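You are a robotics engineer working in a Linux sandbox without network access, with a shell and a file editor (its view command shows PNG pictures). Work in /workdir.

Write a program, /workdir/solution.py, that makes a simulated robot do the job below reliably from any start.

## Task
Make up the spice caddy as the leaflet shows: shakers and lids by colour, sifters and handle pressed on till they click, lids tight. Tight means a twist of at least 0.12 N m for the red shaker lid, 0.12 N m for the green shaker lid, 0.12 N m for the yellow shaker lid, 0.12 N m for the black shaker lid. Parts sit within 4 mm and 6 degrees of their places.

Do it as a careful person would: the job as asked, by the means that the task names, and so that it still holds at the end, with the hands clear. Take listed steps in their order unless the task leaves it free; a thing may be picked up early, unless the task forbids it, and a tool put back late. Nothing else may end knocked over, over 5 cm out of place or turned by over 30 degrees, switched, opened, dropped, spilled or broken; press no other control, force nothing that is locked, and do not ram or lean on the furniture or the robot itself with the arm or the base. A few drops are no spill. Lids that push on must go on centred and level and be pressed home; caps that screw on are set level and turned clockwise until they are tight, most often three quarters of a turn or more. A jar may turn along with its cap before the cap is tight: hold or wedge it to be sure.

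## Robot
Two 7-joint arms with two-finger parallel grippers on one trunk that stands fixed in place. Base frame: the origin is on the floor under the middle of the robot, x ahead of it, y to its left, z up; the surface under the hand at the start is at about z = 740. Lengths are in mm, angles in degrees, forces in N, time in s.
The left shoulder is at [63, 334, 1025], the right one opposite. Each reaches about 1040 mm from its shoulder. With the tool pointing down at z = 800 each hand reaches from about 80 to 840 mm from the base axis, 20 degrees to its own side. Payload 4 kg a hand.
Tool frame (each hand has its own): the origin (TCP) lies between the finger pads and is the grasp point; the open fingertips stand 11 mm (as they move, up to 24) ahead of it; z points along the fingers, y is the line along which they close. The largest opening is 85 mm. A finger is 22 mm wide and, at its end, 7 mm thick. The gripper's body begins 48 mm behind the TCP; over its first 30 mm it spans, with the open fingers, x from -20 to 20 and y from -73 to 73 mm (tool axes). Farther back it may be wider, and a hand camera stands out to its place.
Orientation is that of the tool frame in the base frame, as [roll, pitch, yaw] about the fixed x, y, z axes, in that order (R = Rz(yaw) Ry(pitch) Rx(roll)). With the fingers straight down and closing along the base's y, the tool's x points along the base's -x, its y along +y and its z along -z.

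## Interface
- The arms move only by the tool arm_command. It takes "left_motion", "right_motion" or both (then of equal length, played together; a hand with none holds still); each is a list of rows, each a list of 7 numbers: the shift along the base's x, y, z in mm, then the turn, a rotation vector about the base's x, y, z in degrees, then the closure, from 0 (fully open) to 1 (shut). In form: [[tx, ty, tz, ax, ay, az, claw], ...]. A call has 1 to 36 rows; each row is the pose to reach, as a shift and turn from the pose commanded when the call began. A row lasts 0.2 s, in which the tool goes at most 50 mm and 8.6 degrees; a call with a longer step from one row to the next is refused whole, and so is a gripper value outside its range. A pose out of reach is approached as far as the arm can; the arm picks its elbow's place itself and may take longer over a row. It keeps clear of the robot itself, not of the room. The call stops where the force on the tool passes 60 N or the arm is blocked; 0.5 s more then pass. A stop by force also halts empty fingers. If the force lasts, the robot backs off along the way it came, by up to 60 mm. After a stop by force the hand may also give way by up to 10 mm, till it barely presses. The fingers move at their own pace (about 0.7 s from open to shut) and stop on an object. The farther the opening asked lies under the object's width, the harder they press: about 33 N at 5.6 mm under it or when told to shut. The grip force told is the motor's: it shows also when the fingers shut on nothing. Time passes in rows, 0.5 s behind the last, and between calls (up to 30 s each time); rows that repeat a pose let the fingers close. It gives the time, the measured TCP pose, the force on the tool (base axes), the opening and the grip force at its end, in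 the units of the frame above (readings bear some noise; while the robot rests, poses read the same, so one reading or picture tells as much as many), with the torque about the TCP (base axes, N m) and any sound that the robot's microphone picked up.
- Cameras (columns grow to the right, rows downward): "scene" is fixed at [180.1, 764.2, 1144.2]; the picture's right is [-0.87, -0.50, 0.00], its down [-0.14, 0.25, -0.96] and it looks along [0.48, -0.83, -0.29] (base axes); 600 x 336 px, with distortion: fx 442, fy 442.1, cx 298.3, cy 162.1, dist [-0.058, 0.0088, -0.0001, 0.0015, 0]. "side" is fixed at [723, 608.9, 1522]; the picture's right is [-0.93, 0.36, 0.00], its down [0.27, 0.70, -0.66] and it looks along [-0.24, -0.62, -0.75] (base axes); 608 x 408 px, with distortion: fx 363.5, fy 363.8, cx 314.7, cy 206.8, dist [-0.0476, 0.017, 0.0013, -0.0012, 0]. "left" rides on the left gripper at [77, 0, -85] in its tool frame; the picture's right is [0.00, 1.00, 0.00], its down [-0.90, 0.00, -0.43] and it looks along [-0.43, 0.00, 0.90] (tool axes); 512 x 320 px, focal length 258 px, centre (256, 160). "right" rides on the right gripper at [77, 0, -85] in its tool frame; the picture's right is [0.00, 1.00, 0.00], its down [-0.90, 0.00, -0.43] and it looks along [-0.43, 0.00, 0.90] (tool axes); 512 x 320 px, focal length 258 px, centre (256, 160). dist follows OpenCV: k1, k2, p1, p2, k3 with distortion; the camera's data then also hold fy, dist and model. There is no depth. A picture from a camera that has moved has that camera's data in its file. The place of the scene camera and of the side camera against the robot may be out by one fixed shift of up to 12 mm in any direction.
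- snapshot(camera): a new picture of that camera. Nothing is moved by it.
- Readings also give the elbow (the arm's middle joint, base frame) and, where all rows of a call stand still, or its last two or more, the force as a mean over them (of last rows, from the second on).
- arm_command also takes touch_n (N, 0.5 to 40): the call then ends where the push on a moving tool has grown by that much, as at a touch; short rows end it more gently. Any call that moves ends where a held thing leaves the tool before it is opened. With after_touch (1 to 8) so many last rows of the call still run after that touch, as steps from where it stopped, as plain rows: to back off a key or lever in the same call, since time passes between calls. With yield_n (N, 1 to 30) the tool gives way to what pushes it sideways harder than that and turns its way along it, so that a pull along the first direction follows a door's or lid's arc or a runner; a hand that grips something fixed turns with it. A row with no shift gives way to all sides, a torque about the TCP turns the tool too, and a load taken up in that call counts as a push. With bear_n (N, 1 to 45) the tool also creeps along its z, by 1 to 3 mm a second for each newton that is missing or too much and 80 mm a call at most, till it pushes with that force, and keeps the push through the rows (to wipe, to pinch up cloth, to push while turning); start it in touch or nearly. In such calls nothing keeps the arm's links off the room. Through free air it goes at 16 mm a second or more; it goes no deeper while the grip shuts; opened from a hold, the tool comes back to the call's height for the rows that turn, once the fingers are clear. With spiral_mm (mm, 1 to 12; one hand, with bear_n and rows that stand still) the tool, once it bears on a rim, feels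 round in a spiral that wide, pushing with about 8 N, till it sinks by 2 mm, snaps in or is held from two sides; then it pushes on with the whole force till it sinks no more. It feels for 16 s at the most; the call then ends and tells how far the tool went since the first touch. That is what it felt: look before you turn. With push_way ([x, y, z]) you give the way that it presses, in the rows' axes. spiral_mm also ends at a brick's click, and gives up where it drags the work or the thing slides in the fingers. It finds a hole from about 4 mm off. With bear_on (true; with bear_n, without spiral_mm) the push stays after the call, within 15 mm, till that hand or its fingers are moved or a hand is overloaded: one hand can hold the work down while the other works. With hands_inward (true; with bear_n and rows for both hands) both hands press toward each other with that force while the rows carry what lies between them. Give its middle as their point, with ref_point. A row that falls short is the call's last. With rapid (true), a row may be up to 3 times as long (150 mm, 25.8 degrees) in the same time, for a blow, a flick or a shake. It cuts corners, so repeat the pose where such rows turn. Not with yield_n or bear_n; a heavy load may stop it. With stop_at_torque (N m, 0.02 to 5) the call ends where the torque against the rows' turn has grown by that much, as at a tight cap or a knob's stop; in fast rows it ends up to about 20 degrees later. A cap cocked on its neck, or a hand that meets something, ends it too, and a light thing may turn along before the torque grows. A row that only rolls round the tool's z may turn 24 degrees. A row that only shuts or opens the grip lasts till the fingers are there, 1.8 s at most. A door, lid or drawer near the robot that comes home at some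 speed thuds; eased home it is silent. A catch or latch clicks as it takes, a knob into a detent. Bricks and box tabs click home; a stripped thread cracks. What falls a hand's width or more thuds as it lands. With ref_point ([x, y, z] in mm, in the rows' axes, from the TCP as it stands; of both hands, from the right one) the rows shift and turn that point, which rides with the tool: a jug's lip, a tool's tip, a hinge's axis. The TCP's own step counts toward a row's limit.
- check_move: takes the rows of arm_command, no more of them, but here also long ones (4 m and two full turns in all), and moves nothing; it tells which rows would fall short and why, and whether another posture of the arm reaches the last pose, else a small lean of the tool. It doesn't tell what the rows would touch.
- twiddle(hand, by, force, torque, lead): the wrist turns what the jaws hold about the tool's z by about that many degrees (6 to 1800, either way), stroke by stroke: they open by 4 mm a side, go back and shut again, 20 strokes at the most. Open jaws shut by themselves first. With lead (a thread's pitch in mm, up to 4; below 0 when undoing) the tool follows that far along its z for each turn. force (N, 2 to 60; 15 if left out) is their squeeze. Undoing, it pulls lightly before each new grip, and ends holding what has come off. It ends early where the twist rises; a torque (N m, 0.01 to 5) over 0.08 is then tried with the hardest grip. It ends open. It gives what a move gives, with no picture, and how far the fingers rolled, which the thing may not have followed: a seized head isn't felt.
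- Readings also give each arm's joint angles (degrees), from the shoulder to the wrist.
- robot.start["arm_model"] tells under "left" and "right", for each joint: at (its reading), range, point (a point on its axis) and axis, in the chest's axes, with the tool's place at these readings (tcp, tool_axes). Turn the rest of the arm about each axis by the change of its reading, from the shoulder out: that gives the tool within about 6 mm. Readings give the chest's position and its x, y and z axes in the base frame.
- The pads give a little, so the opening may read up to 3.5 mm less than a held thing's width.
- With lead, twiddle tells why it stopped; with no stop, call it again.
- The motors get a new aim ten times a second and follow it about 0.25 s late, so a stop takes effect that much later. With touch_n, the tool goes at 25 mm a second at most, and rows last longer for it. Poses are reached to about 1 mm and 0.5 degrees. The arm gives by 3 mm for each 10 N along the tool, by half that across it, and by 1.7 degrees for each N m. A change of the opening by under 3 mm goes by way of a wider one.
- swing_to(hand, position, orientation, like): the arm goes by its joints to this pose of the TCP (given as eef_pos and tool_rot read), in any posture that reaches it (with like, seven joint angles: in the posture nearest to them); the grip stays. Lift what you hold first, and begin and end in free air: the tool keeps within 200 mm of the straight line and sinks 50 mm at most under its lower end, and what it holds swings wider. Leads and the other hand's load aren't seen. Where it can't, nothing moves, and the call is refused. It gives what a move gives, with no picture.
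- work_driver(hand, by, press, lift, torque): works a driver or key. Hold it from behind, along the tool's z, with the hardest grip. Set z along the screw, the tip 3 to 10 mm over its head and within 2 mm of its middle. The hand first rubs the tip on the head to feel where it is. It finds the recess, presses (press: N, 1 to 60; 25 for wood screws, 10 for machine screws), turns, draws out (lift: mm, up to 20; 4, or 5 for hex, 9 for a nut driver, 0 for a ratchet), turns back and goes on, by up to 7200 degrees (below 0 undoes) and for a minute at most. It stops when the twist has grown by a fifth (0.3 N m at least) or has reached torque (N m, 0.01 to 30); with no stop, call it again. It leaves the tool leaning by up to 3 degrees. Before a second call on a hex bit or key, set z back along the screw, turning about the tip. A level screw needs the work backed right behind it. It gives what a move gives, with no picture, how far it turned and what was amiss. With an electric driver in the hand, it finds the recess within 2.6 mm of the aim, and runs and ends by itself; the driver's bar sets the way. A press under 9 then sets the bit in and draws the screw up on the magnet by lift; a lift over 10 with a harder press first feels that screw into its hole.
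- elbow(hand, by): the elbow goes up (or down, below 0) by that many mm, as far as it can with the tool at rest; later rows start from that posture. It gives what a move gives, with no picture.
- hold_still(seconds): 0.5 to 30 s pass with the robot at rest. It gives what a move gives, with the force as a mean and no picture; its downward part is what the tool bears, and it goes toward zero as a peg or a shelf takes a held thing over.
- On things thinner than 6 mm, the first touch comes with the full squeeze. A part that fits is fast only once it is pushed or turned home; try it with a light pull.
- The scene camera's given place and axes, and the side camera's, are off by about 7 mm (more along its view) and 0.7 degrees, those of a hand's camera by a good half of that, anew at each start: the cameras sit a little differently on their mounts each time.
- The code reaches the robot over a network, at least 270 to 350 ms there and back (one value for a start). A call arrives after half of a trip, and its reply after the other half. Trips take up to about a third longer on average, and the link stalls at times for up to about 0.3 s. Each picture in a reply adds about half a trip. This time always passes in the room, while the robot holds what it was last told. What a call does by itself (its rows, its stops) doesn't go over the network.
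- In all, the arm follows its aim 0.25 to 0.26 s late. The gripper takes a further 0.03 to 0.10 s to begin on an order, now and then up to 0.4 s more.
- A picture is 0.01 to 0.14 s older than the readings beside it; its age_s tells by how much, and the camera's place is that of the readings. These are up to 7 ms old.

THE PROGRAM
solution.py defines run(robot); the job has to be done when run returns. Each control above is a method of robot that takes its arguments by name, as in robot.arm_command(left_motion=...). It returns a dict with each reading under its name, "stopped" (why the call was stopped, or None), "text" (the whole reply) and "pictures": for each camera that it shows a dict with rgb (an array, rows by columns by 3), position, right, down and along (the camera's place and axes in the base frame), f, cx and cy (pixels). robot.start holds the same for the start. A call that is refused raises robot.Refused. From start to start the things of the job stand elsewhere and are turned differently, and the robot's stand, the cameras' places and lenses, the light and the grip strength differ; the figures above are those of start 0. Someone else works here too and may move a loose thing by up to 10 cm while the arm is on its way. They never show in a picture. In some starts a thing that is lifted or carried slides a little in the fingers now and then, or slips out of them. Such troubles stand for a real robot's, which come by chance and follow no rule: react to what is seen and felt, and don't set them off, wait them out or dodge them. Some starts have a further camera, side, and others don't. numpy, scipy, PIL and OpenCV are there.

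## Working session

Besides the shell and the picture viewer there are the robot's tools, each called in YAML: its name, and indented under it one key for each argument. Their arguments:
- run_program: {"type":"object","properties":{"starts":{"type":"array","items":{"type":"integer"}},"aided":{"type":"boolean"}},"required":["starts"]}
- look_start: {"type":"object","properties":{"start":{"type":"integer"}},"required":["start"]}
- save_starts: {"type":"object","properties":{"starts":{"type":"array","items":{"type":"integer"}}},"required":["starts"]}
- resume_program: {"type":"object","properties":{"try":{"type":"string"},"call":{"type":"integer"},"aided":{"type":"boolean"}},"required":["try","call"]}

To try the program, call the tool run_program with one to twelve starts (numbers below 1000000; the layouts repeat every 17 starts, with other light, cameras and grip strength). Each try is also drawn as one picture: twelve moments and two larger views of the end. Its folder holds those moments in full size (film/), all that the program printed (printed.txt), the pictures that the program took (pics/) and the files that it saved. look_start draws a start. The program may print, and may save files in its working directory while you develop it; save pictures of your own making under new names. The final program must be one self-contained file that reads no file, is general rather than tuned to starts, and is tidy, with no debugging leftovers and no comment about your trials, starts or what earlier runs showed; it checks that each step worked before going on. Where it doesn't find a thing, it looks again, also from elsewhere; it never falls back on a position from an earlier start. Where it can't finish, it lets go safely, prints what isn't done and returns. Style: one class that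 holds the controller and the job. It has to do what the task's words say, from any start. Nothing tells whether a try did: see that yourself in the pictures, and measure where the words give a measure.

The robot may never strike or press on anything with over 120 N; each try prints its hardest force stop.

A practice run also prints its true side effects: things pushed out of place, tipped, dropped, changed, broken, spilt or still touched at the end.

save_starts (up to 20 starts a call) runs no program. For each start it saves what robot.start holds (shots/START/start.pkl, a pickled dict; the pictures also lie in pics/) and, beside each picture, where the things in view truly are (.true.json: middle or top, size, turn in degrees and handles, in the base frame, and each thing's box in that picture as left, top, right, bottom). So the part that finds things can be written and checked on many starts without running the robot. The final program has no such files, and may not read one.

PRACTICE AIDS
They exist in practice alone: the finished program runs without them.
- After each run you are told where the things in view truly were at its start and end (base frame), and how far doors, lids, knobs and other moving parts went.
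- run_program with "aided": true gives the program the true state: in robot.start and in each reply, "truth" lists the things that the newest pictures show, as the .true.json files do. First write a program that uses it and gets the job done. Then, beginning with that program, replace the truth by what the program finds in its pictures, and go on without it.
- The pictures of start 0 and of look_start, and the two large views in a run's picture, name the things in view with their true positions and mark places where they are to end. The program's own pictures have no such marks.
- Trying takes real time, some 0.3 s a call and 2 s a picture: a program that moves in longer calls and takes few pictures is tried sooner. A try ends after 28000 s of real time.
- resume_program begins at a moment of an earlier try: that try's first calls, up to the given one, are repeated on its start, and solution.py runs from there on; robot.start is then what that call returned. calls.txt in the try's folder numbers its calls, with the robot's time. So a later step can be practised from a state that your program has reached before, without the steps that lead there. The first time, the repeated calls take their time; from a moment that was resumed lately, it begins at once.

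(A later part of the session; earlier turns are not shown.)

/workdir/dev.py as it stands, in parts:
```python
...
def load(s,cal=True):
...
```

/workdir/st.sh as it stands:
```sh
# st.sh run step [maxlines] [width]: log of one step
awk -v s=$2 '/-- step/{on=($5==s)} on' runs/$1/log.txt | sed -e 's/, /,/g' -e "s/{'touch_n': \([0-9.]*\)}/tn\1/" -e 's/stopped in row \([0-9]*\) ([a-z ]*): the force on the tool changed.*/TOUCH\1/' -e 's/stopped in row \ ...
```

```bash
cd /workdir && sh st.sh 014_start92 10 30 200; echo; sh st.sh 014_start93 8 100 150
```

```text
265 -- step 10 fit_sifter black after call 264
265 == fit_sifter black
266 r [492.5,-34.8,979.9] [180,0,44] F [0,-1,0] w 49.6 
267 r [401.6,-340.8,978.5] [-180,0,90] F [0,0,0] w 85.3 
268 l [573.2,-132.2,978.7] [-170,40,-139] F [0,0,0] w 56.0 
269 l [570.9,-132.6,902.6] [-170,40,-139] F [0,0,0] w 56.0  left hand out of reach,approached as far as the arm can: row 4 (row 4: the arm would meet the other arm; short by 40.0 mm and 0.0 degrees)
269 !! the left hand fell short of its aim
269 == fit_sifter black
270 l [569.2,-133.6,903.9] [-170,40,-139] F [0,0,0] w 56.0 
271 l [569.2,-133.6,903.8] [-170,40,-139] F [1,0,0] w 56.0  left hand out of reach,approached as far as the arm can: row 1 (row 1: the arm would meet the other arm; short by 12.0 mm and 0.0 degrees)
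271 !! the left hand fell short of its aim
271 == fit_sifter black
272 l [569.2,-132.7,903.5] [-170,40,-140] F [0,1,0] w 56.0 
273 l [568.9,-133.8,878.5] [-170,40,-140] F [0,0,0] w 56.0  left hand out of reach,approached as far as the arm can: row 2 (row 2: the arm would meet the other arm; short by 14.0 mm and 0.0 degrees)
273 !! the left hand fell short of its aim
273 == fit_sifter black
274 l [569.8,-131.3,878.3] [-170,40,-139] F [0,0,-1] w 56.0 
275 l [570.1,-131.5,877.5] [-170,40,-139] F [1,1,1] w 56.0  left hand out of reach,approached as far as the arm can: row 1 (row 1: the arm would meet the other arm; short by 7.0 mm and 0.0 degrees)
275 !! the left hand fell short of its aim
275 == fit_sifter black
276 l [568.3,-132.1,877.4] [-170,40,-139] F [0,0,0] w 56.0 
277 l [568.3,-132.1,877.3] [-170,40,-139] F [0,0,1] w 56.0  left hand out of reach,approached as far as the arm can: row 1 (row 1: the arm would meet the other arm; short by 9.0 mm and 0.0 degrees)
277 !! the left hand fell short of its aim

169 -- step 8 fit_sifter green after call 168
169 == fit_sifter green
170 r [548.4,-150.6,904.2] [-180,0,15] F [0,0,-1] w 56.0 
171 r [550.1,-152.4,812.4] [-180,0,15] F [0,1,0] w 56.0 
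172 r [549.6,-151.1,788.6] [-180,0,15] F [0,1,0] w 56.0 tn6
173 settle sifter None [550.2,-149.6,744.1] z[0,0,1] y-0.0 s0.83 r0.75 ERR[0.2,0.4,0.6] tilt 0/0 d [0.8,0.1,0.1] -0.0
174 r [552,-150.6,779.6] [-180,0,15] F [0,1,0] w 56.0 
175 r [550.3,-149.7,768.8] [-180,0,15] F [0,0,1] w 56.0 tn4
176 settle sifter None [550.3,-149.6,744.2] z[0,0,1] y-0.0 s0.83 r0.73 ERR[0.3,0.4,0.7] tilt 0/0 d [0,0,0.1] -0.0
177 r [550.3,-149.8,768.7] [-180,0,15] F [0,0,0] w 37.8 
177 plan sifter [550.2,-149.6,769] yaw -165 lean 0 open 56.0 room 9.3 worth 15.0 True
178 r [550.8,-148.8,797] [-180,0,15] F [1,0,0] w 37.8 
179 in_hand sifter None [550.6,-149,772.5] z[0,0,1] y-164.8 s0.91 r0.77 ERR[-0.4,0,0] tilt 0/0 tool [-0.3,0.1,24.5] d [-0.3,0.1,0] [0,0,0]
180 r [550.5,-149.3,889.9] [-180,0,15] F [-1,0,-2] w 37.8 
181 r [362.3,100.7,886.7] [-180,0,44] F [0,0,0] w 37.8 
182 in_hand sifter None [361.9,100.3,864.3] z[0,0,1] y-135.8 s0.92 r0.75 ERR[-0.1,-0.7,-0.2] tilt 0/1 tool [-0.6,0,22.4] d [-0.3,-0.1,-2.1] [0,0,0]
182 settle caddy None [408.5,146.3,740] z[0,0,1] y-0.6 s0.86 r0.35 ERR[-0.5,-0.7,0] tilt 0/0 d [-0.2,-0.3,0] -0.0
183 r [362.1,102.1,862.1] [-180,0,44] F [0,-1,0] w 37.8 tn6
184 r [363.5,101.6,850.2] [180,0,44] F [-2,-3,16] w 37.8 tn20
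184 push -0.7
185 r [363.7,102.3,850.1] [-180,-1,44] F [-4,-6,31] w 37.8 tn20
185 push 8.2
186 r [363.2,101.6,850.6] [-180,-1,44] F [0,0,0] w 48.9  heard: snap
187 r [361.9,100.3,891.6] [180,0,44] F [0,1,0] w 48.9 
187 !! the right hand fell short of its aim
187 == fit_sifter green
188 r [463.1,-225.9,893.6] [-180,0,15] F [0,0,0] w 55.6 
189 r [461.8,-226.8,810.1] [-180,0,15] F [0,1,0] w 55.6 
190 r [463.3,-225.6,786.7] [-180,0,15] F [0,0,0] w 55.6 tn6
191 settle sifter None [463,-227.1,740.1] z[0,0,1] y-0.0 s0.89 r0.84 ERR[0,-0.1,0.6] tilt 0/0 d [0.4,-0.6,0.1] -0.0
192 r [463.1,-225.5,777.5] [-180,0,15] F [0,0,1] w 55.6 
193 r [463.1,-225.6,765.9] [-180,0,15] F [0,0,1] w 55.6 tn4
194 settle sifter None [462.9,-227,740.2] z[0,0,1] y-0.0 s0.82 r0.72 ERR[-0.1,0,0.7] tilt 0/0 d [-0.1,0.1,0.1] -0.0
195 r [463.1,-225.6,766.1] [-180,0,15] F [0,-1,-1] w 38.1 
195 plan sifter [463,-227.1,765.1] yaw -165 lean 0 open 56.0 room 9.3 worth 13.8 True
196 r [464,-226.3,794] [-180,0,15] F [0,0,0] w 38.1 
197 in_hand sifter None [463.3,-226.5,768.2] z[0.001,-0.003,1] y-165.2 s0.81 r0.68 ERR[0.3,-0.5,0.7] tilt 0/0 tool [-0.8,0.1,25.8] d [-0.2,0.1,0] [0,0
198 r [461.1,-227.3,890.5] [180,0,15] F [1,1,0] w 38.1 
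199 r [363.2,100.4,887.7] [180,0,44] F [0,0,0] w 38.1 
200 in_hand sifter None [362.8,99.8,861.9] z[-0.006,-0.001,1] y-135.8 s0.91 r0.74 ERR[-0.2,-0.2,0.4] tilt 0/1 tool [-0.8,0.1,25.8] d [-0.1,0,0] [0,0,0
200 settle caddy None [408.5,146.2,740] z[0,0,1] y-0.6 s0.86 r0.35 ERR[-0.5,-0.8,0] tilt 0/0 d [0,-0.2,0] -0.0
201 r [362.7,102.2,865.3] [180,0,45] F [0,0,0] w 38.1 tn6
202 r [363.6,102.5,865.4] [180,0,45] F [0,0,1] w 38.1 tn20 TOUCH15
202 push 11.1
203 in_hand sifter None [363,101.8,839.6] z[-0.001,-0.001,1] y-135.2 s0.84 r0.70 ERR[0,-0.2,0.1] tilt 0/0 tool [-1,0.1,25.8] d [-0.2,0,0] [0,0,0]
204 r [363.2,101.3,865.2] [180,0,45] F [0,0,1] w 38.1 tn20 TOUCH13
204 push 10.9
205 in_hand sifter None [362.6,100.6,839.4] z[-0.001,-0.001,1] y-135.2 s0.86 r0.71 ERR[-0.4,-0.4,-0.1] tilt 0/1 tool [-0.9,0.1,25.8] d [0,0,0] [0,0,0]
206 r [362.8,100.5,865.1] [180,-1,43] F [3,0,8] w 38.1 {'bear_n': 20,'spiral_mm': 3,'push_way': [0,0,-1]} the right tool went since the first touch: [
207 in_hand sifter None [362.4,99.9,839.3] z[-0.011,-0.006,1] y-136.7 s0.81 r0.66 ERR[-0.7,-0.2,-0.2] tilt 1/1 tool [-1.1,0.1,25.8] d [-0.1,0,0] [0,0,
208 r [361.5,101.6,865.6] [179,0,44] F [4,-3,9] w 38.1 {'bear_n': 20,'spiral_mm': 3,'push_way': [0,0,-1]} the right tool went since the first touch: [
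209 in_hand sifter None [361.9,101.5,841.3] z[-0.048,-0.026,0.999] y-136.5 s0.86 r0.71 ERR[0.6,0.4,1.8] tilt 3/1 tool [0.2,0,24.3] d [1.2,-0.1,-1.5] [
210 r [357.1,102,868.1] [180,0,43] F [0,1,-1] w 38.1 
211 r [356.5,104.5,889.9] [180,0,43] F [1,0,-1] w 38.1 
212 r [362.8,102.1,889.3] [-180,3,44] F [0,0,1] w 38.1 
213 in_hand sifter None [362,101.3,865] z[0.003,0.001,1] y-135.7 s0.89 r0.75 ERR[0,0.3,1.5] tilt 0/3 tool [0.1,0,24.3] d [0,0,0] [0,0,0]
213 settle caddy None [408.5,146.4,740] z[0,0,1] y-0.6 s0.88 r0.30 ERR[-0.5,-0.6,0] tilt 0/0 d [0,0.2,0] 0.0
214 r [362.4,102.4,865.4] [-180,3,44] F [0,0,3] w 38.1 tn6
215 r [363.2,101.6,864.7] [180,3,44] F [0,0,0] w 38.1 tn20 TOUCH13
215 push 11.9
216 in_hand sifter None [362.6,100.9,840.4] z[-0.003,-0.003,1] y-135.6 s0.89 r0.73 ERR[0.6,-0.1,0.9] tilt 0/0 tool [0.2,0.1,24.3] d [0.1,0.1,0] [0,0,0
217 r [363.3,101.9,864.7] [180,3,44] F [1,0,1] w 38.1 tn20 TOUCH13
217 push 11.9
218 in_hand sifter None [362.7,101.2,840.4] z[-0.004,-0.002,1] y-135.7 s0.83 r0.68 ERR[0.7,0.2,0.9] tilt 0/0 tool [0.2,0.1,24.3] d [0,0,0] [0,0,0]
219 r [368,100.3,864.9] [-180,4,45] F [-1,3,6] w 38.1 {'bear_n': 20,'spiral_mm': 3,'push_way': [0,0,-1]} the right tool went since the first touch: [5
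220 in_hand sifter None [367.2,99.6,840.8] z[-0.023,-0.022,0.999] y-135.4 s0.85 r0.71 ERR[0.1,0.5,1.3] tilt 2/0 tool [0.5,-0.1,24.1] d [0.3,-0.2,-0.2]
221 r [367.6,100.6,864.7] [179,4,44] F [3,-3,9] w 38.1 {'bear_n': 20,'spiral_mm': 3,'push_way': [0,0,-1]} the right tool went since the first touch: [
222 in_hand sifter None [366.8,99.5,840.6] z[-0.026,-0.009,1] y-135.5 s0.93 r0.77 ERR[0.7,0.5,1.1] tilt 2/1 tool [0.4,-0.1,24.1] d [-0.1,0,0] [0,0,0]
223 r [363.9,103,867.1] [180,4,45] F [0,0,0] w 38.1 
224 r [363.7,101.2,888.5] [180,4,45] F [0,0,1] w 38.1 
225 r [363.2,101.8,888.3] [-180,5,44] F [-1,0,0] w 38.1 
226 in_hand sifter None [361.8,100.5,864.3] z[-0.003,-0.003,1] y-135.8 s0.90 r0.73 ERR[0.8,0.5,1.8] tilt 0/1 tool [0.3,0,24.1] d [-0.1,0,0] [0,0,0]
226 settle caddy None [408.7,146.4,740] z[0,0,1] y-0.6 s0.87 r0.29 ERR[-0.3,-0.6,0] tilt 0/0 d [0.2,0,0] -0.0
227 r [363.4,102.4,864.6] [180,5,44] F [0,-1,3] w 38.1 tn6
228 r [363.9,102.7,864.4] [180,5,44] F [0,0,0] w 38.1 tn20 TOUCH14
228 push 11.9
229 in_hand sifter None [362.8,101.5,840.3] z[-0.011,-0.005,1] y-135.9 s0.86 r0.71 ERR[0.7,0.4,0.8] tilt 1/1 tool [0.4,0,24.1] d [0,0.1,0] [0,0,0]
230 r [363.6,102.3,864.5] [180,6,44] F [0,0,0] w 38.1 tn20 TOUCH14
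230 push 12.0
231 in_hand sifter None [362.3,100.8,840.5] z[-0.001,0.002,1] y-135.8 s0.95 r0.78 ERR[0.3,0.8,1] tilt 0/1 tool [0.3,0.1,24.1] d [-0.1,0.1,0] [0,0,0]
232 r [364.2,101.3,864.2] [180,6,43] F [-1,-1,6] w 38.1 {'bear_n': 20,'spiral_mm': 3,'push_way': [0,0,-1]} the right tool went since the first touch: 
233 in_hand sifter None [362.8,99.8,840.2] z[0.002,0.002,1] y-137.0 s0.82 r0.68 ERR[0.8,0.8,0.7] tilt 0/0 tool [0.3,0.1,24.1] d [0,0,0] [0,0,0]
234 r [368.8,106.9,864.7] [179,6,43] F [0,-3,8] w 38.1 {'bear_n': 20,'spiral_mm': 3,'push_way': [0,0,-1]} the right tool went since the first touch: [
235 in_hand sifter None [367.3,105,840.7] z[0,0.016,1] y-136.8 s0.84 r0.71 ERR[0.3,0.1,1.2] tilt 1/3 tool [0.2,0,24.1] d [-0.1,-0.1,0] [0,0,0]
236 r [368.1,107.6,867.2] [180,6,43] F [0,0,1] w 38.1 
236 !! the sifter does not go in
236 == set_down
237 r [368.1,107.6,892.8] [180,6,43] F [0,0,1] w 38.1 
238 r [422.5,-38.1,892.7] [-180,5,30] F [0,0,-1] w 38.1 
239 r [422,-36.6,819.3] [-180,5,30] F [0,0,0] w 38.1 
240 r [421.6,-38.5,794.5] [-180,5,30] F [1,0,0] w 38.1 tn6
241 in_hand sifter None [419.7,-39.5,770.5] z[0.001,-0.007,1] y-149.9 s0.81 r0.71 ERR[0.7,0.5,1] tilt 0/2 tool [0.1,0.1,24.1] d [0,0,0] [0,0,0]
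242 r [421.7,-38.4,790.2] [-180,5,30] F [1,0,0] w 38.1 
243 r [420.7,-38.5,768.4] [180,5,30] F [0,0,-1] w 38.1 tn3
244 r [421.4,-38.5,765.5] [180,5,30] F [0,1,0] w 38.1 tn3 TOUCH5
245 r [421.4,-38.5,765.5] [180,5,30] F [0,1,0] w 48.8 
246 r [421.5,-38.8,815.8] [180,5,30] F [0,0,0] w 48.8 
246 == fit_sifter green
247 r [419.5,-40.6,816] [-180,0,12] F [0,0,0] w 56.0 
248 r [419.6,-38.9,786.1] [-180,0,12] F [0,1,0] w 56.0 tn6
```

```bash
cd /workdir && python3 - <<'E'
import pickle
for run,ns in (('014_start93',(181,184,185,186,187)),('014_start92',(267,268,269))):
    R=pickle.load(open(f'runs/{run}/replies.pkl','rb'))
    for n in ns:
        o=R[n-1][2]; print(run,n,{k:o[k] for k in o if 'elbow' in k or 'joint ang' in k or 'eef' in k},[l for l in o['text'].split('\n') if 'reach' in l or 'short' in l])
E
grep -h "out of reach" runs/01[1-4]_*/log.txt | sed -e 's/, /,/g' | cut -c1-220 | head -20; grep -h "found sifter" runs/014_start92/log.txt | cut -c1-100; grep -E "refound|DROPPED" runs/014_start92/log.txt | cut -c1-150; grep -h "settle caddy" runs/014_start9[57]/log.txt | awk '{print $2,$5,$6,$7,$8,$12}' | awk 'NR%1==0' | cut -c1-60 | paste - - - | head -20
```

```text
014_start93 181 {'left_eef_pos': [399.4, 479.7, 979.2], 'left_joint angles': [-3.6, 13.1, 25.1, 105.6, -6.3, 62.8, 121.0], 'left_elbow': [159.2, 341.1, 1435.1], 'right_eef_pos': [362.3, 100.7, 886.7], 'right_joint angles': [47.3, 38.4, -12.6, 83.2, 9.1, 59.3, -17.7], 'right_elbow': [240.3, -140.9, 1354.5]} []
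014_start93 184 {'left_eef_pos': [399.3, 479.6, 979.4], 'left_joint angles': [-3.6, 13.1, 25.1, 105.6, -6.3, 62.8, 121.0], 'left_elbow': [159.2, 341.1, 1435.1], 'right_eef_pos': [363.5, 101.6, 850.2], 'right_joint angles': [47.7, 41.1, -12.0, 85.7, 9.9, 53.8, -18.4], 'right_elbow': [254.3, -129.3, 1341.2]} []
014_start93 185 {'left_eef_pos': [399.0, 479.5, 979.5], 'left_joint angles': [-3.6, 13.1, 25.1, 105.6, -6.3, 62.8, 121.0], 'left_elbow': [159.2, 341.1, 1435.1], 'right_eef_pos': [363.7, 102.3, 850.1], 'right_joint angles': [47.7, 41.1, -12.0, 85.8, 10.0, 53.5, -18.3], 'right_elbow': [252.5, -127.6, 1343.9]} []
014_start93 186 {'left_eef_pos': [399.4, 479.7, 979.2], 'left_joint angles': [-3.6, 13.1, 25.1, 105.6, -6.3, 62.8, 121.0], 'left_elbow': [159.2, 341.1, 1435.1], 'right_eef_pos': [363.2, 101.6, 850.6], 'right_joint angles': [47.7, 40.9, -12.0, 86.1, 10.0, 53.4, -18.4], 'right_elbow': [246.8, -128.1, 1341.5]} []
014_start93 187 {'left_eef_pos': [399.4, 479.7, 979.2], 'left_joint angles': [-3.6, 13.1, 25.1, 105.6, -6.3, 62.8, 121.0], 'left_elbow': [159.2, 341.1, 1435.1], 'right_eef_pos': [361.9, 100.3, 891.6], 'right_joint angles': [47.3, 38.1, -12.7, 82.8, 8.9, 60.1, -17.4], 'right_elbow': [241.4, -144.5, 1359.0]} []
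014_start92 267 {'left_eef_pos': [397.9, 480.5, 979.9], 'left_joint angles': [-62.6, 19.1, -49.9, 104.0, 16.1, 64.2, 97.1], 'left_elbow': [114.8, 452.2, 1424.3], 'right_eef_pos': [401.6, -340.8, 978.5], 'right_joint angles': [-24.1, 10.8, -25.6, 109.0, 5.0, 61.4, 86.0], 'right_elbow': [128.9, -367.5, 1440.7]} []
014_start92 268 {'left_eef_pos': [573.2, -132.2, 978.7], 'left_joint angles': [46.2, 56.8, -36.5, 49.1, 70.3, 88.9, 66.1], 'left_elbow': [307.9, 80.6, 1258.0], 'right_eef_pos': [401.7, -340.6, 978.5], 'right_joint angles': [-24.0, 10.9, -25.7, 109.0, 5.1, 61.4, 85.9], 'right_elbow': [125.1, -365.0, 1441.8]} []
014_start92 269 {'left_eef_pos': [570.9, -132.6, 902.6], 'left_joint angles': [45.9, 60.6, -34.3, 55.7, 71.3, 82.6, 58.3], 'left_elbow': [318.0, 70.8, 1231.5], 'right_eef_pos': [401.7, -340.6, 978.5], 'right_joint angles': [-24.0, 10.9, -25.6, 109.0, 5.1, 61.4, 85.9], 'right_elbow': [125.1, -365.0, 1441.8]} ['left hand out of reach, approached as far as the arm can: row 4 (row 4: the arm would meet the other arm; short by 40.0 mm and 0.0 degrees)']
  685 269 arm_c l [570.9,-132.6,902.6] [-170.0,40.0,-139.0] F [-0.0,0.0,-0.0] w 56.0  left hand out of reach,approached as far as the arm can: row 4 (row 4: the arm would meet the other arm; short by 40.0 mm and 0.0 degr
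  689 271 arm_c l [569.2,-133.6,903.8] [-170.0,40.0,-139.0] F [1.0,0.0,0.0] w 56.0  left hand out of reach,approached as far as the arm can: row 1 (row 1: the arm would meet the other arm; short by 12.0 mm and 0.0 degree
  693 273 arm_c l [568.9,-133.8,878.5] [-170.0,40.0,-140.0] F [-0.0,-0.0,-0.0] w 56.0  left hand out of reach,approached as far as the arm can: row 2 (row 2: the arm would meet the other arm; short by 14.0 mm and 0.0 deg
  697 275 arm_c l [570.1,-131.5,877.5] [-170.0,40.0,-139.0] F [1.0,1.0,1.0] w 56.0  left hand out of reach,approached as far as the arm can: row 1 (row 1: the arm would meet the other arm; short by 7.0 mm and 0.0 degrees
  701 277 arm_c l [568.3,-132.1,877.3] [-170.0,40.0,-139.0] F [0.0,0.0,1.0] w 56.0  left hand out of reach,approached as far as the arm can: row 1 (row 1: the arm would meet the other arm; short by 9.0 mm and 0.0 degrees
159 60 found sifter None [550.5, -279.9, 740.0] z[0.0, 0.0, 1.0] y-0.0 s0.95 r0.89 ERR[-0.5, 0.1, 0.
159 60 found sifter None [549.4, -347.9, 740.0] z[0.0, 0.0, 1.0] y-0.0 s0.93 r0.86 ERR[0.4, 1.1, 0.5
159 60 found sifter None [533.0, -168.2, 740.0] z[0.0, 0.0, 1.0] y-0.0 s0.82 r0.77 ERR[-0.0, -0.2, 0
159 60 found sifter None [658.8, -235.3, 744.0] z[-0.0, 0.0, 1.0] y-0.0 s0.80 r0.71 ERR[-0.2, -0.3, 
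547 213 refound sifter None [586.7, -128.3, 755.6] z[-0.123, -0.241, -0.963] y178.9 s0.88 r0.61 ERR[
278 107 DROPPED shaker green [677.9, 403.9, 779.5]
294 114 refound shaker green [677.5, 404.1, 740.0] z[-0.0, -0.0, 1.0] y-46.1 s0.62 r0.48 ERR[0.5, 0.1, 0.0] tilt 0/0
515 199 DROPPED sifter None [596.5, -70.9, 864.5]
547 213 refound sifter None [586.7, -128.3, 755.6] z[-0.123, -0.241, -0.963] y178.9 s0.88 r0.61 ERR[0.1, -0.6, 5.3] tilt 164/180
66 None [614.6, 50.2, 740.0] y-104.8	70 None [614.7, 50.8, 740.0] y-104.8	79 None [475.1, 59.8, 740.0] y-104.6
112 None [475.5, 59.8, 740.0] y-104.5	128 None [475.4, 59.9, 740.0] y-104.7	146 None [474.9, 60.0, 740.0] y-104.7
164 None [475.3, 60.2, 740.0] y-104.6	183 None [475.3, 59.9, 740.0] y-105.1	200 None [475.3, 60.2, 740.0] y-105.1
221 None [475.2, 59.9, 740.0] y-104.9	238 None [475.0, 60.1, 740.0] y-104.7	273 None [475.4, 60.0, 740.0] y-105.1
292 None [474.5, 61.1, 740.0] y-107.6	330 None [473.2, 60.2, 740.0] y-109.8	370 None [473.2, 61.9, 740.0] y-112.0
391 None [473.0, 61.9, 740.0] y-112.2	400 None [473.3, 62.1, 740.0] y-112.3	66 None [636.8, 76.9, 740.0] y-1.8
70 None [636.7, 76.7, 740.0] y-1.8	79 None [487.3, 66.9, 740.0] y-1.9	92 None [487.2, 66.4, 740.0] y-1.9
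110 None [487.6, 66.6, 740.0] y-2.1	126 None [487.0, 67.0, 740.0] y-2.1	155 None [487.5, 67.2, 740.0] y-2.0
174 None [487.5, 67.2, 740.0] y-1.3	210 None [487.0, 66.9, 740.0] y-1.7	227 None [487.7, 66.8, 740.0] y-1.5
244 None [486.9, 66.6, 740.0] y-1.4	261 None [487.6, 67.4, 740.0] y-1.3	280 None [486.6, 66.5, 740.0] y-3.6
299 None [487.0, 65.0, 740.0] y-5.0	338 None [485.1, 66.1, 740.0] y-7.8	401 None [488.2, 68.3, 740.0] y-12.3
406 None [489.9, 70.9, 740.0] y-14.7	415 None [490.2, 71.1, 740.0] y-14.7	
```

```bash
cd /workdir && cat build.sh && wc -l src/*.py && cat src/a_head.py src/b_geo.py
```

```text
cd /workdir/src; if [ "$1" = final ]; then cat a_head.py b_geo.py c_vis.py d_arm.py e_job.py > ../solution.py; else cat a_head.py b_geo.py c_vis.py d_arm.py e_job.py z_dev.py $1 > ../solution.py; fi; cd ..; python3 -m py_compile solution.py && wc -l solution.py
   77 src/a_head.py
  114 src/b_geo.py
  442 src/c_vis.py
  170 src/d_arm.py
  757 src/e_job.py
   21 src/o_data.py
   15 src/o_drop.py
    1 src/o_handle.py
    5 src/o_slip.py
   83 src/z_dev.py
 1685 total
"""Makes up the spice caddy: shakers, sifters, lids, then the handle.

Lengths are in mm, angles in degrees, forces in N. Everything is found with the
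two hand cameras, which are first calibrated against the caddy's top face.
"""
from types import SimpleNamespace as Record

import cv2
import numpy as np
from scipy import ndimage
from scipy.spatial.transform import Rotation

X, Y, UP = np.eye(3)
TABLE = 740.0
TRAY_FLOOR, TRAY_RIM = 4.0, 12.0
CADDY_HALF, CADDY_HEIGHT = 90.0, 34.0
POCKETS = {"red": (-46, 46), "green": (-46, -46), "yellow": (46, 46), "black": (46, -46)}
TRAY_HALVES = {"long": (95, 160), "square": (100, 100)}
HEIGHT = {"caddy": CADDY_HEIGHT, "tray": TRAY_RIM, "shaker": 88.0, "sifter": 11.0, "lid": 25.0, "handle": 145.0}
SPICE_SPAN = 5.3, 60.0
CAPS = ("sifter", "lid")
SEAT = {"shaker": 8.0, "sifter": 88.5, "lid": 78.5, "handle": 14.0}  # of a fitted part's foot, over the table
NECK = 85.0  # of the foot of a cap that lies loose on a fitted shaker, over the table
BLOCK_PLACE, BLOCK_HALF, BLOCK_HEIGHT = 115.0, 20.0, 28.0  # the handle's stand on the long tray
RADIUS = {"shaker": 23.0, "sifter": 19.0, "lid": 23.5, "handle": 15.0}

SIDE = {"left": 1, "right": -1}
SHOULDER = {hand: np.array([60, 330 * side, 1025.0]) for hand, side in SIDE.items()}
UPPER_ARM, FOREARM, WRIST_TO_TCP = 420.8, 314.5, 309.5
WIDE = 85.0
PARKING = {"left": (400.0, 480.0, 980.0), "right": (400.0, -340.0, 980.0)}
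SCAN = {"left": ((40, 0), (200, 0), (360, 0), (500, 0)), "right": ((-40, 0), (-190, 0), (-340, 0), (-350, 22))}  # y, lean
HANDOVER = {giver: np.array([550, -150 * side, 975.0]) for giver, side in SIDE.items()}
# Joint angles, from the shoulder out, with the fingers pointing down and with the fingers pointing ahead.
REACHING_DOWN, REACHING_AHEAD = [0, 20, 0, 100, 0, 60, 90], [44, 52, 0, 120, 0, -81, 0]
CAMERA_PLACE = np.array([77.0, 0, -85])
CAMERA_AXES = Rotation.from_euler("zy", (90, -25.4), degrees=True).as_matrix()

# Turned parts, as (radius, height over the foot).
PROFILE = {
    "sifter": np.array([(18.8, 0), (18.7, 11)], float),
    "lid": np.array([(23.2, 0), (23.1, 24.9)], float),
    "handle": np.array([(5.7, 0), (5.7, 21.9), (11.1, 22), (11, 26.3), (7.8, 34.8), (7.8, 108), (13.7, 116.3),
                        (14.8, 120.5), (14.8, 132), (14.5, 138), (7.5, 144.5), (0, 145)], float),
}

# Colours as (log red/green, log green/blue, log brightness) over the table's: mean and spread.
SHADES = {
    "table": ((0, 0, -0.1), (0.06, 0.11, 0.7)),
    "wood": ((0.14, 0.02, -0.5), (0.05, 0.12, 0.4)),
    "steel": ((-0.17, -0.32, 0.2), (0.07, 0.09, 0.9)),
    "white": ((-0.18, -0.31, 0.55), (0.06, 0.08, 0.3)),
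    "red": ((0.85, -0.22, -0.6), (0.3, 0.15, 0.6)),
    "green": ((-0.68, 0.22, -0.65), (0.2, 0.2, 0.6)),
    "yellow": ((0.02, 0.75, -0.3), (0.1, 0.25, 0.6)),
    "black": ((-0.15, -0.34, -1.1), (0.08, 0.1, 0.45)),
    "red spice": ((0.45, -0.13, -0.75), (0.2, 0.12, 0.4)),
    "green spice": ((-0.25, 0.04, -0.62), (0.07, 0.1, 0.35)),
    "yellow spice": ((-0.12, -0.05, -0.1), (0.045, 0.09, 0.35)),
    "black spice": ((-0.11, -0.21, -0.95), (0.06, 0.08, 0.3)),
}

BELIEF = {"shaker": 0.3, "sifter": 0.42, "lid": 0.38, "handle": 0.25}  # the least rating of a thing that is there
MOUTH = {"sifter": 0.1, "lid": 0.2}  # how much brighter than its inside a cap's mouth is at least, as a logarithm
# Where a standing and a lying thing are pinched: (distance from its foot, distance from the fingertips, cost).
PINCHES = {"shaker": [(61, 22, 0)], "sifter": [(7, 5, 0)], "lid": [(12, 5, 0), (16, 5, 2)], "handle": [(127, 8, 0)]}
LYING_PINCHES = {"shaker": [(40, 14, 2), (50, 14, 0)], "sifter": [(5.5, 6, 0)], "lid": [(12.5, 7, 0)],
                 "handle": [(along, 7, abs(along - 75) / 8) for along in range(45, 101, 5)]}
# How a part goes in: (height over its seat where it is still free, height where it has gone in, push).
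FITS = {"shaker": (30, 4, 6), "sifter": (11, 4, 20), "lid": (25, 7, 5), "handle": (24, 12, 5)}
SLIDE = 20.0  # room left under a carried thing, which may slide in the fingers
FAULTS = ("passed its limit", "blocked", "left the tool")  # words of the robot for a move that went wrong
ATTEMPTS, TRIES = 5, 3  # at a step, and at putting a held part in

# The plan of the table that searches and free-room maps are laid out on.
CELL = 2.0
PLAN = np.stack(np.meshgrid(np.arange(250, 1000, CELL), np.arange(-760, 760, CELL), indexing="ij"), -1)


# ---------------------------------------------------------------- geometry

def unit(v):
    v = np.asarray(v, float)
    return v / np.maximum(np.linalg.norm(v, axis=-1, keepdims=True), 1e-9)


def spin(rotvec):
    return Rotation.from_rotvec(rotvec, degrees=True).as_matrix()


def rotvec(rot):
    return Rotation.from_matrix(rot).as_rotvec(degrees=True)


def heading(v):
    return np.degrees(np.arctan2(v[1], v[0]))


def wrap(turn, period=360.0):
    return (turn + period / 2) % period - period / 2


def angle(a, b):
    return np.degrees(np.arctan2(np.linalg.norm(np.cross(a, b)), np.dot(a, b)))


def swing(a, b):
    """The shortest turn that takes direction a to direction b, as a rotation vector."""
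    return unit(np.cross(a, b)) * angle(a, b)


def lattice(*axes):
    return np.stack(np.meshgrid(*axes, indexing="ij"), -1).reshape(-1, len(axes)).astype(float)


def line(centre, half, n):
    """Points and tangents of a straight edge."""
    return centre + np.outer((np.arange(n) + 0.5) / n * 2 - 1, half), np.tile(unit(half), (n, 1))


def circle(radius, z, n, centre=(0, 0)):
    """Points and tangents of a level circle."""
    a = np.arange(n) * 2 * np.pi / n
    out = np.stack([np.cos(a), np.sin(a), 0 * a], 1)
    return out * radius + [*centre, z], np.cross(UP, out)


def rectangle(half_x, half_y, z, n, centre=(0, 0), share=0.88):
    """Points and tangents of a level rectangle, without its corners."""
    t, one = ((np.arange(n) + 0.5) / n * 2 - 1) * share, np.ones(n)
    sides = np.concatenate([np.stack(s, 1) for s in ((t, -one), (one, t), (-t, one), (-one, -t))])
    points = np.c_[sides * (half_x, half_y) + centre, np.full(4 * n, z)]
    return points, np.repeat([X, Y, -X, -Y], n, 0)


def joined(parts):
    return tuple(np.concatenate(column) for column in zip(*parts))


def thing(kind, colour, pos, rot=np.eye(3)):
    """A thing's frame lies in the middle of its foot, with z along its height."""
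    return Record(kind=kind, colour=colour, pos=np.array(pos, float), rot=rot, shown=0.0, support=0.0, rating=0.0)


def name(kind, colour):
    return f"{colour} {kind}" if colour else kind


def placed(item, points):
    return item.pos + np.asarray(points, float) @ item.rot.T


def moved(item, pos, rot, **changes):
    return Record(**{**vars(item), "pos": pos, "rot": rot, **changes})


def turned(item, turn, pivot):
    return moved(item, pivot + spin(turn) @ (item.pos - pivot), spin(turn) @ item.rot)


def middle(item):
    return placed(item, UP * HEIGHT[item.kind] / 2)


def lies(item):
    return abs(item.rot[2, 2]) < 0.7


def askew(item):
    return angle(item.rot[:, 2], UP) > 6


def girth(item):
    """A thing's width where the fingers take it."""
    return 16.0 if item.kind == "handle" and lies(item) else 2 * RADIUS[item.kind]


def hull(item):
    """Points that enclose a thing."""
    if item.kind == "shaker":
        return placed(item, lattice((-23, 23), (-23, 23), (0, HEIGHT["shaker"])))
    if item.kind == "tray":
        return placed(item, lattice(*np.outer(TRAY_HALVES[item.colour], (-1, 1)), (0, TRAY_RIM)))
    if item.kind == "caddy":
        return placed(item, lattice((-CADDY_HALF, CADDY_HALF), (-CADDY_HALF, CADDY_HALF), (0, CADDY_HEIGHT)))
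    return placed(item, np.concatenate([circle(r, z, 12)[0] for r, z in PROFILE[item.kind]]))


def rested(item, level):
    """The thing with its lowest point at that level."""
    return moved(item, item.pos + UP * (level - hull(item)[:, 2].min()), item.rot)
```

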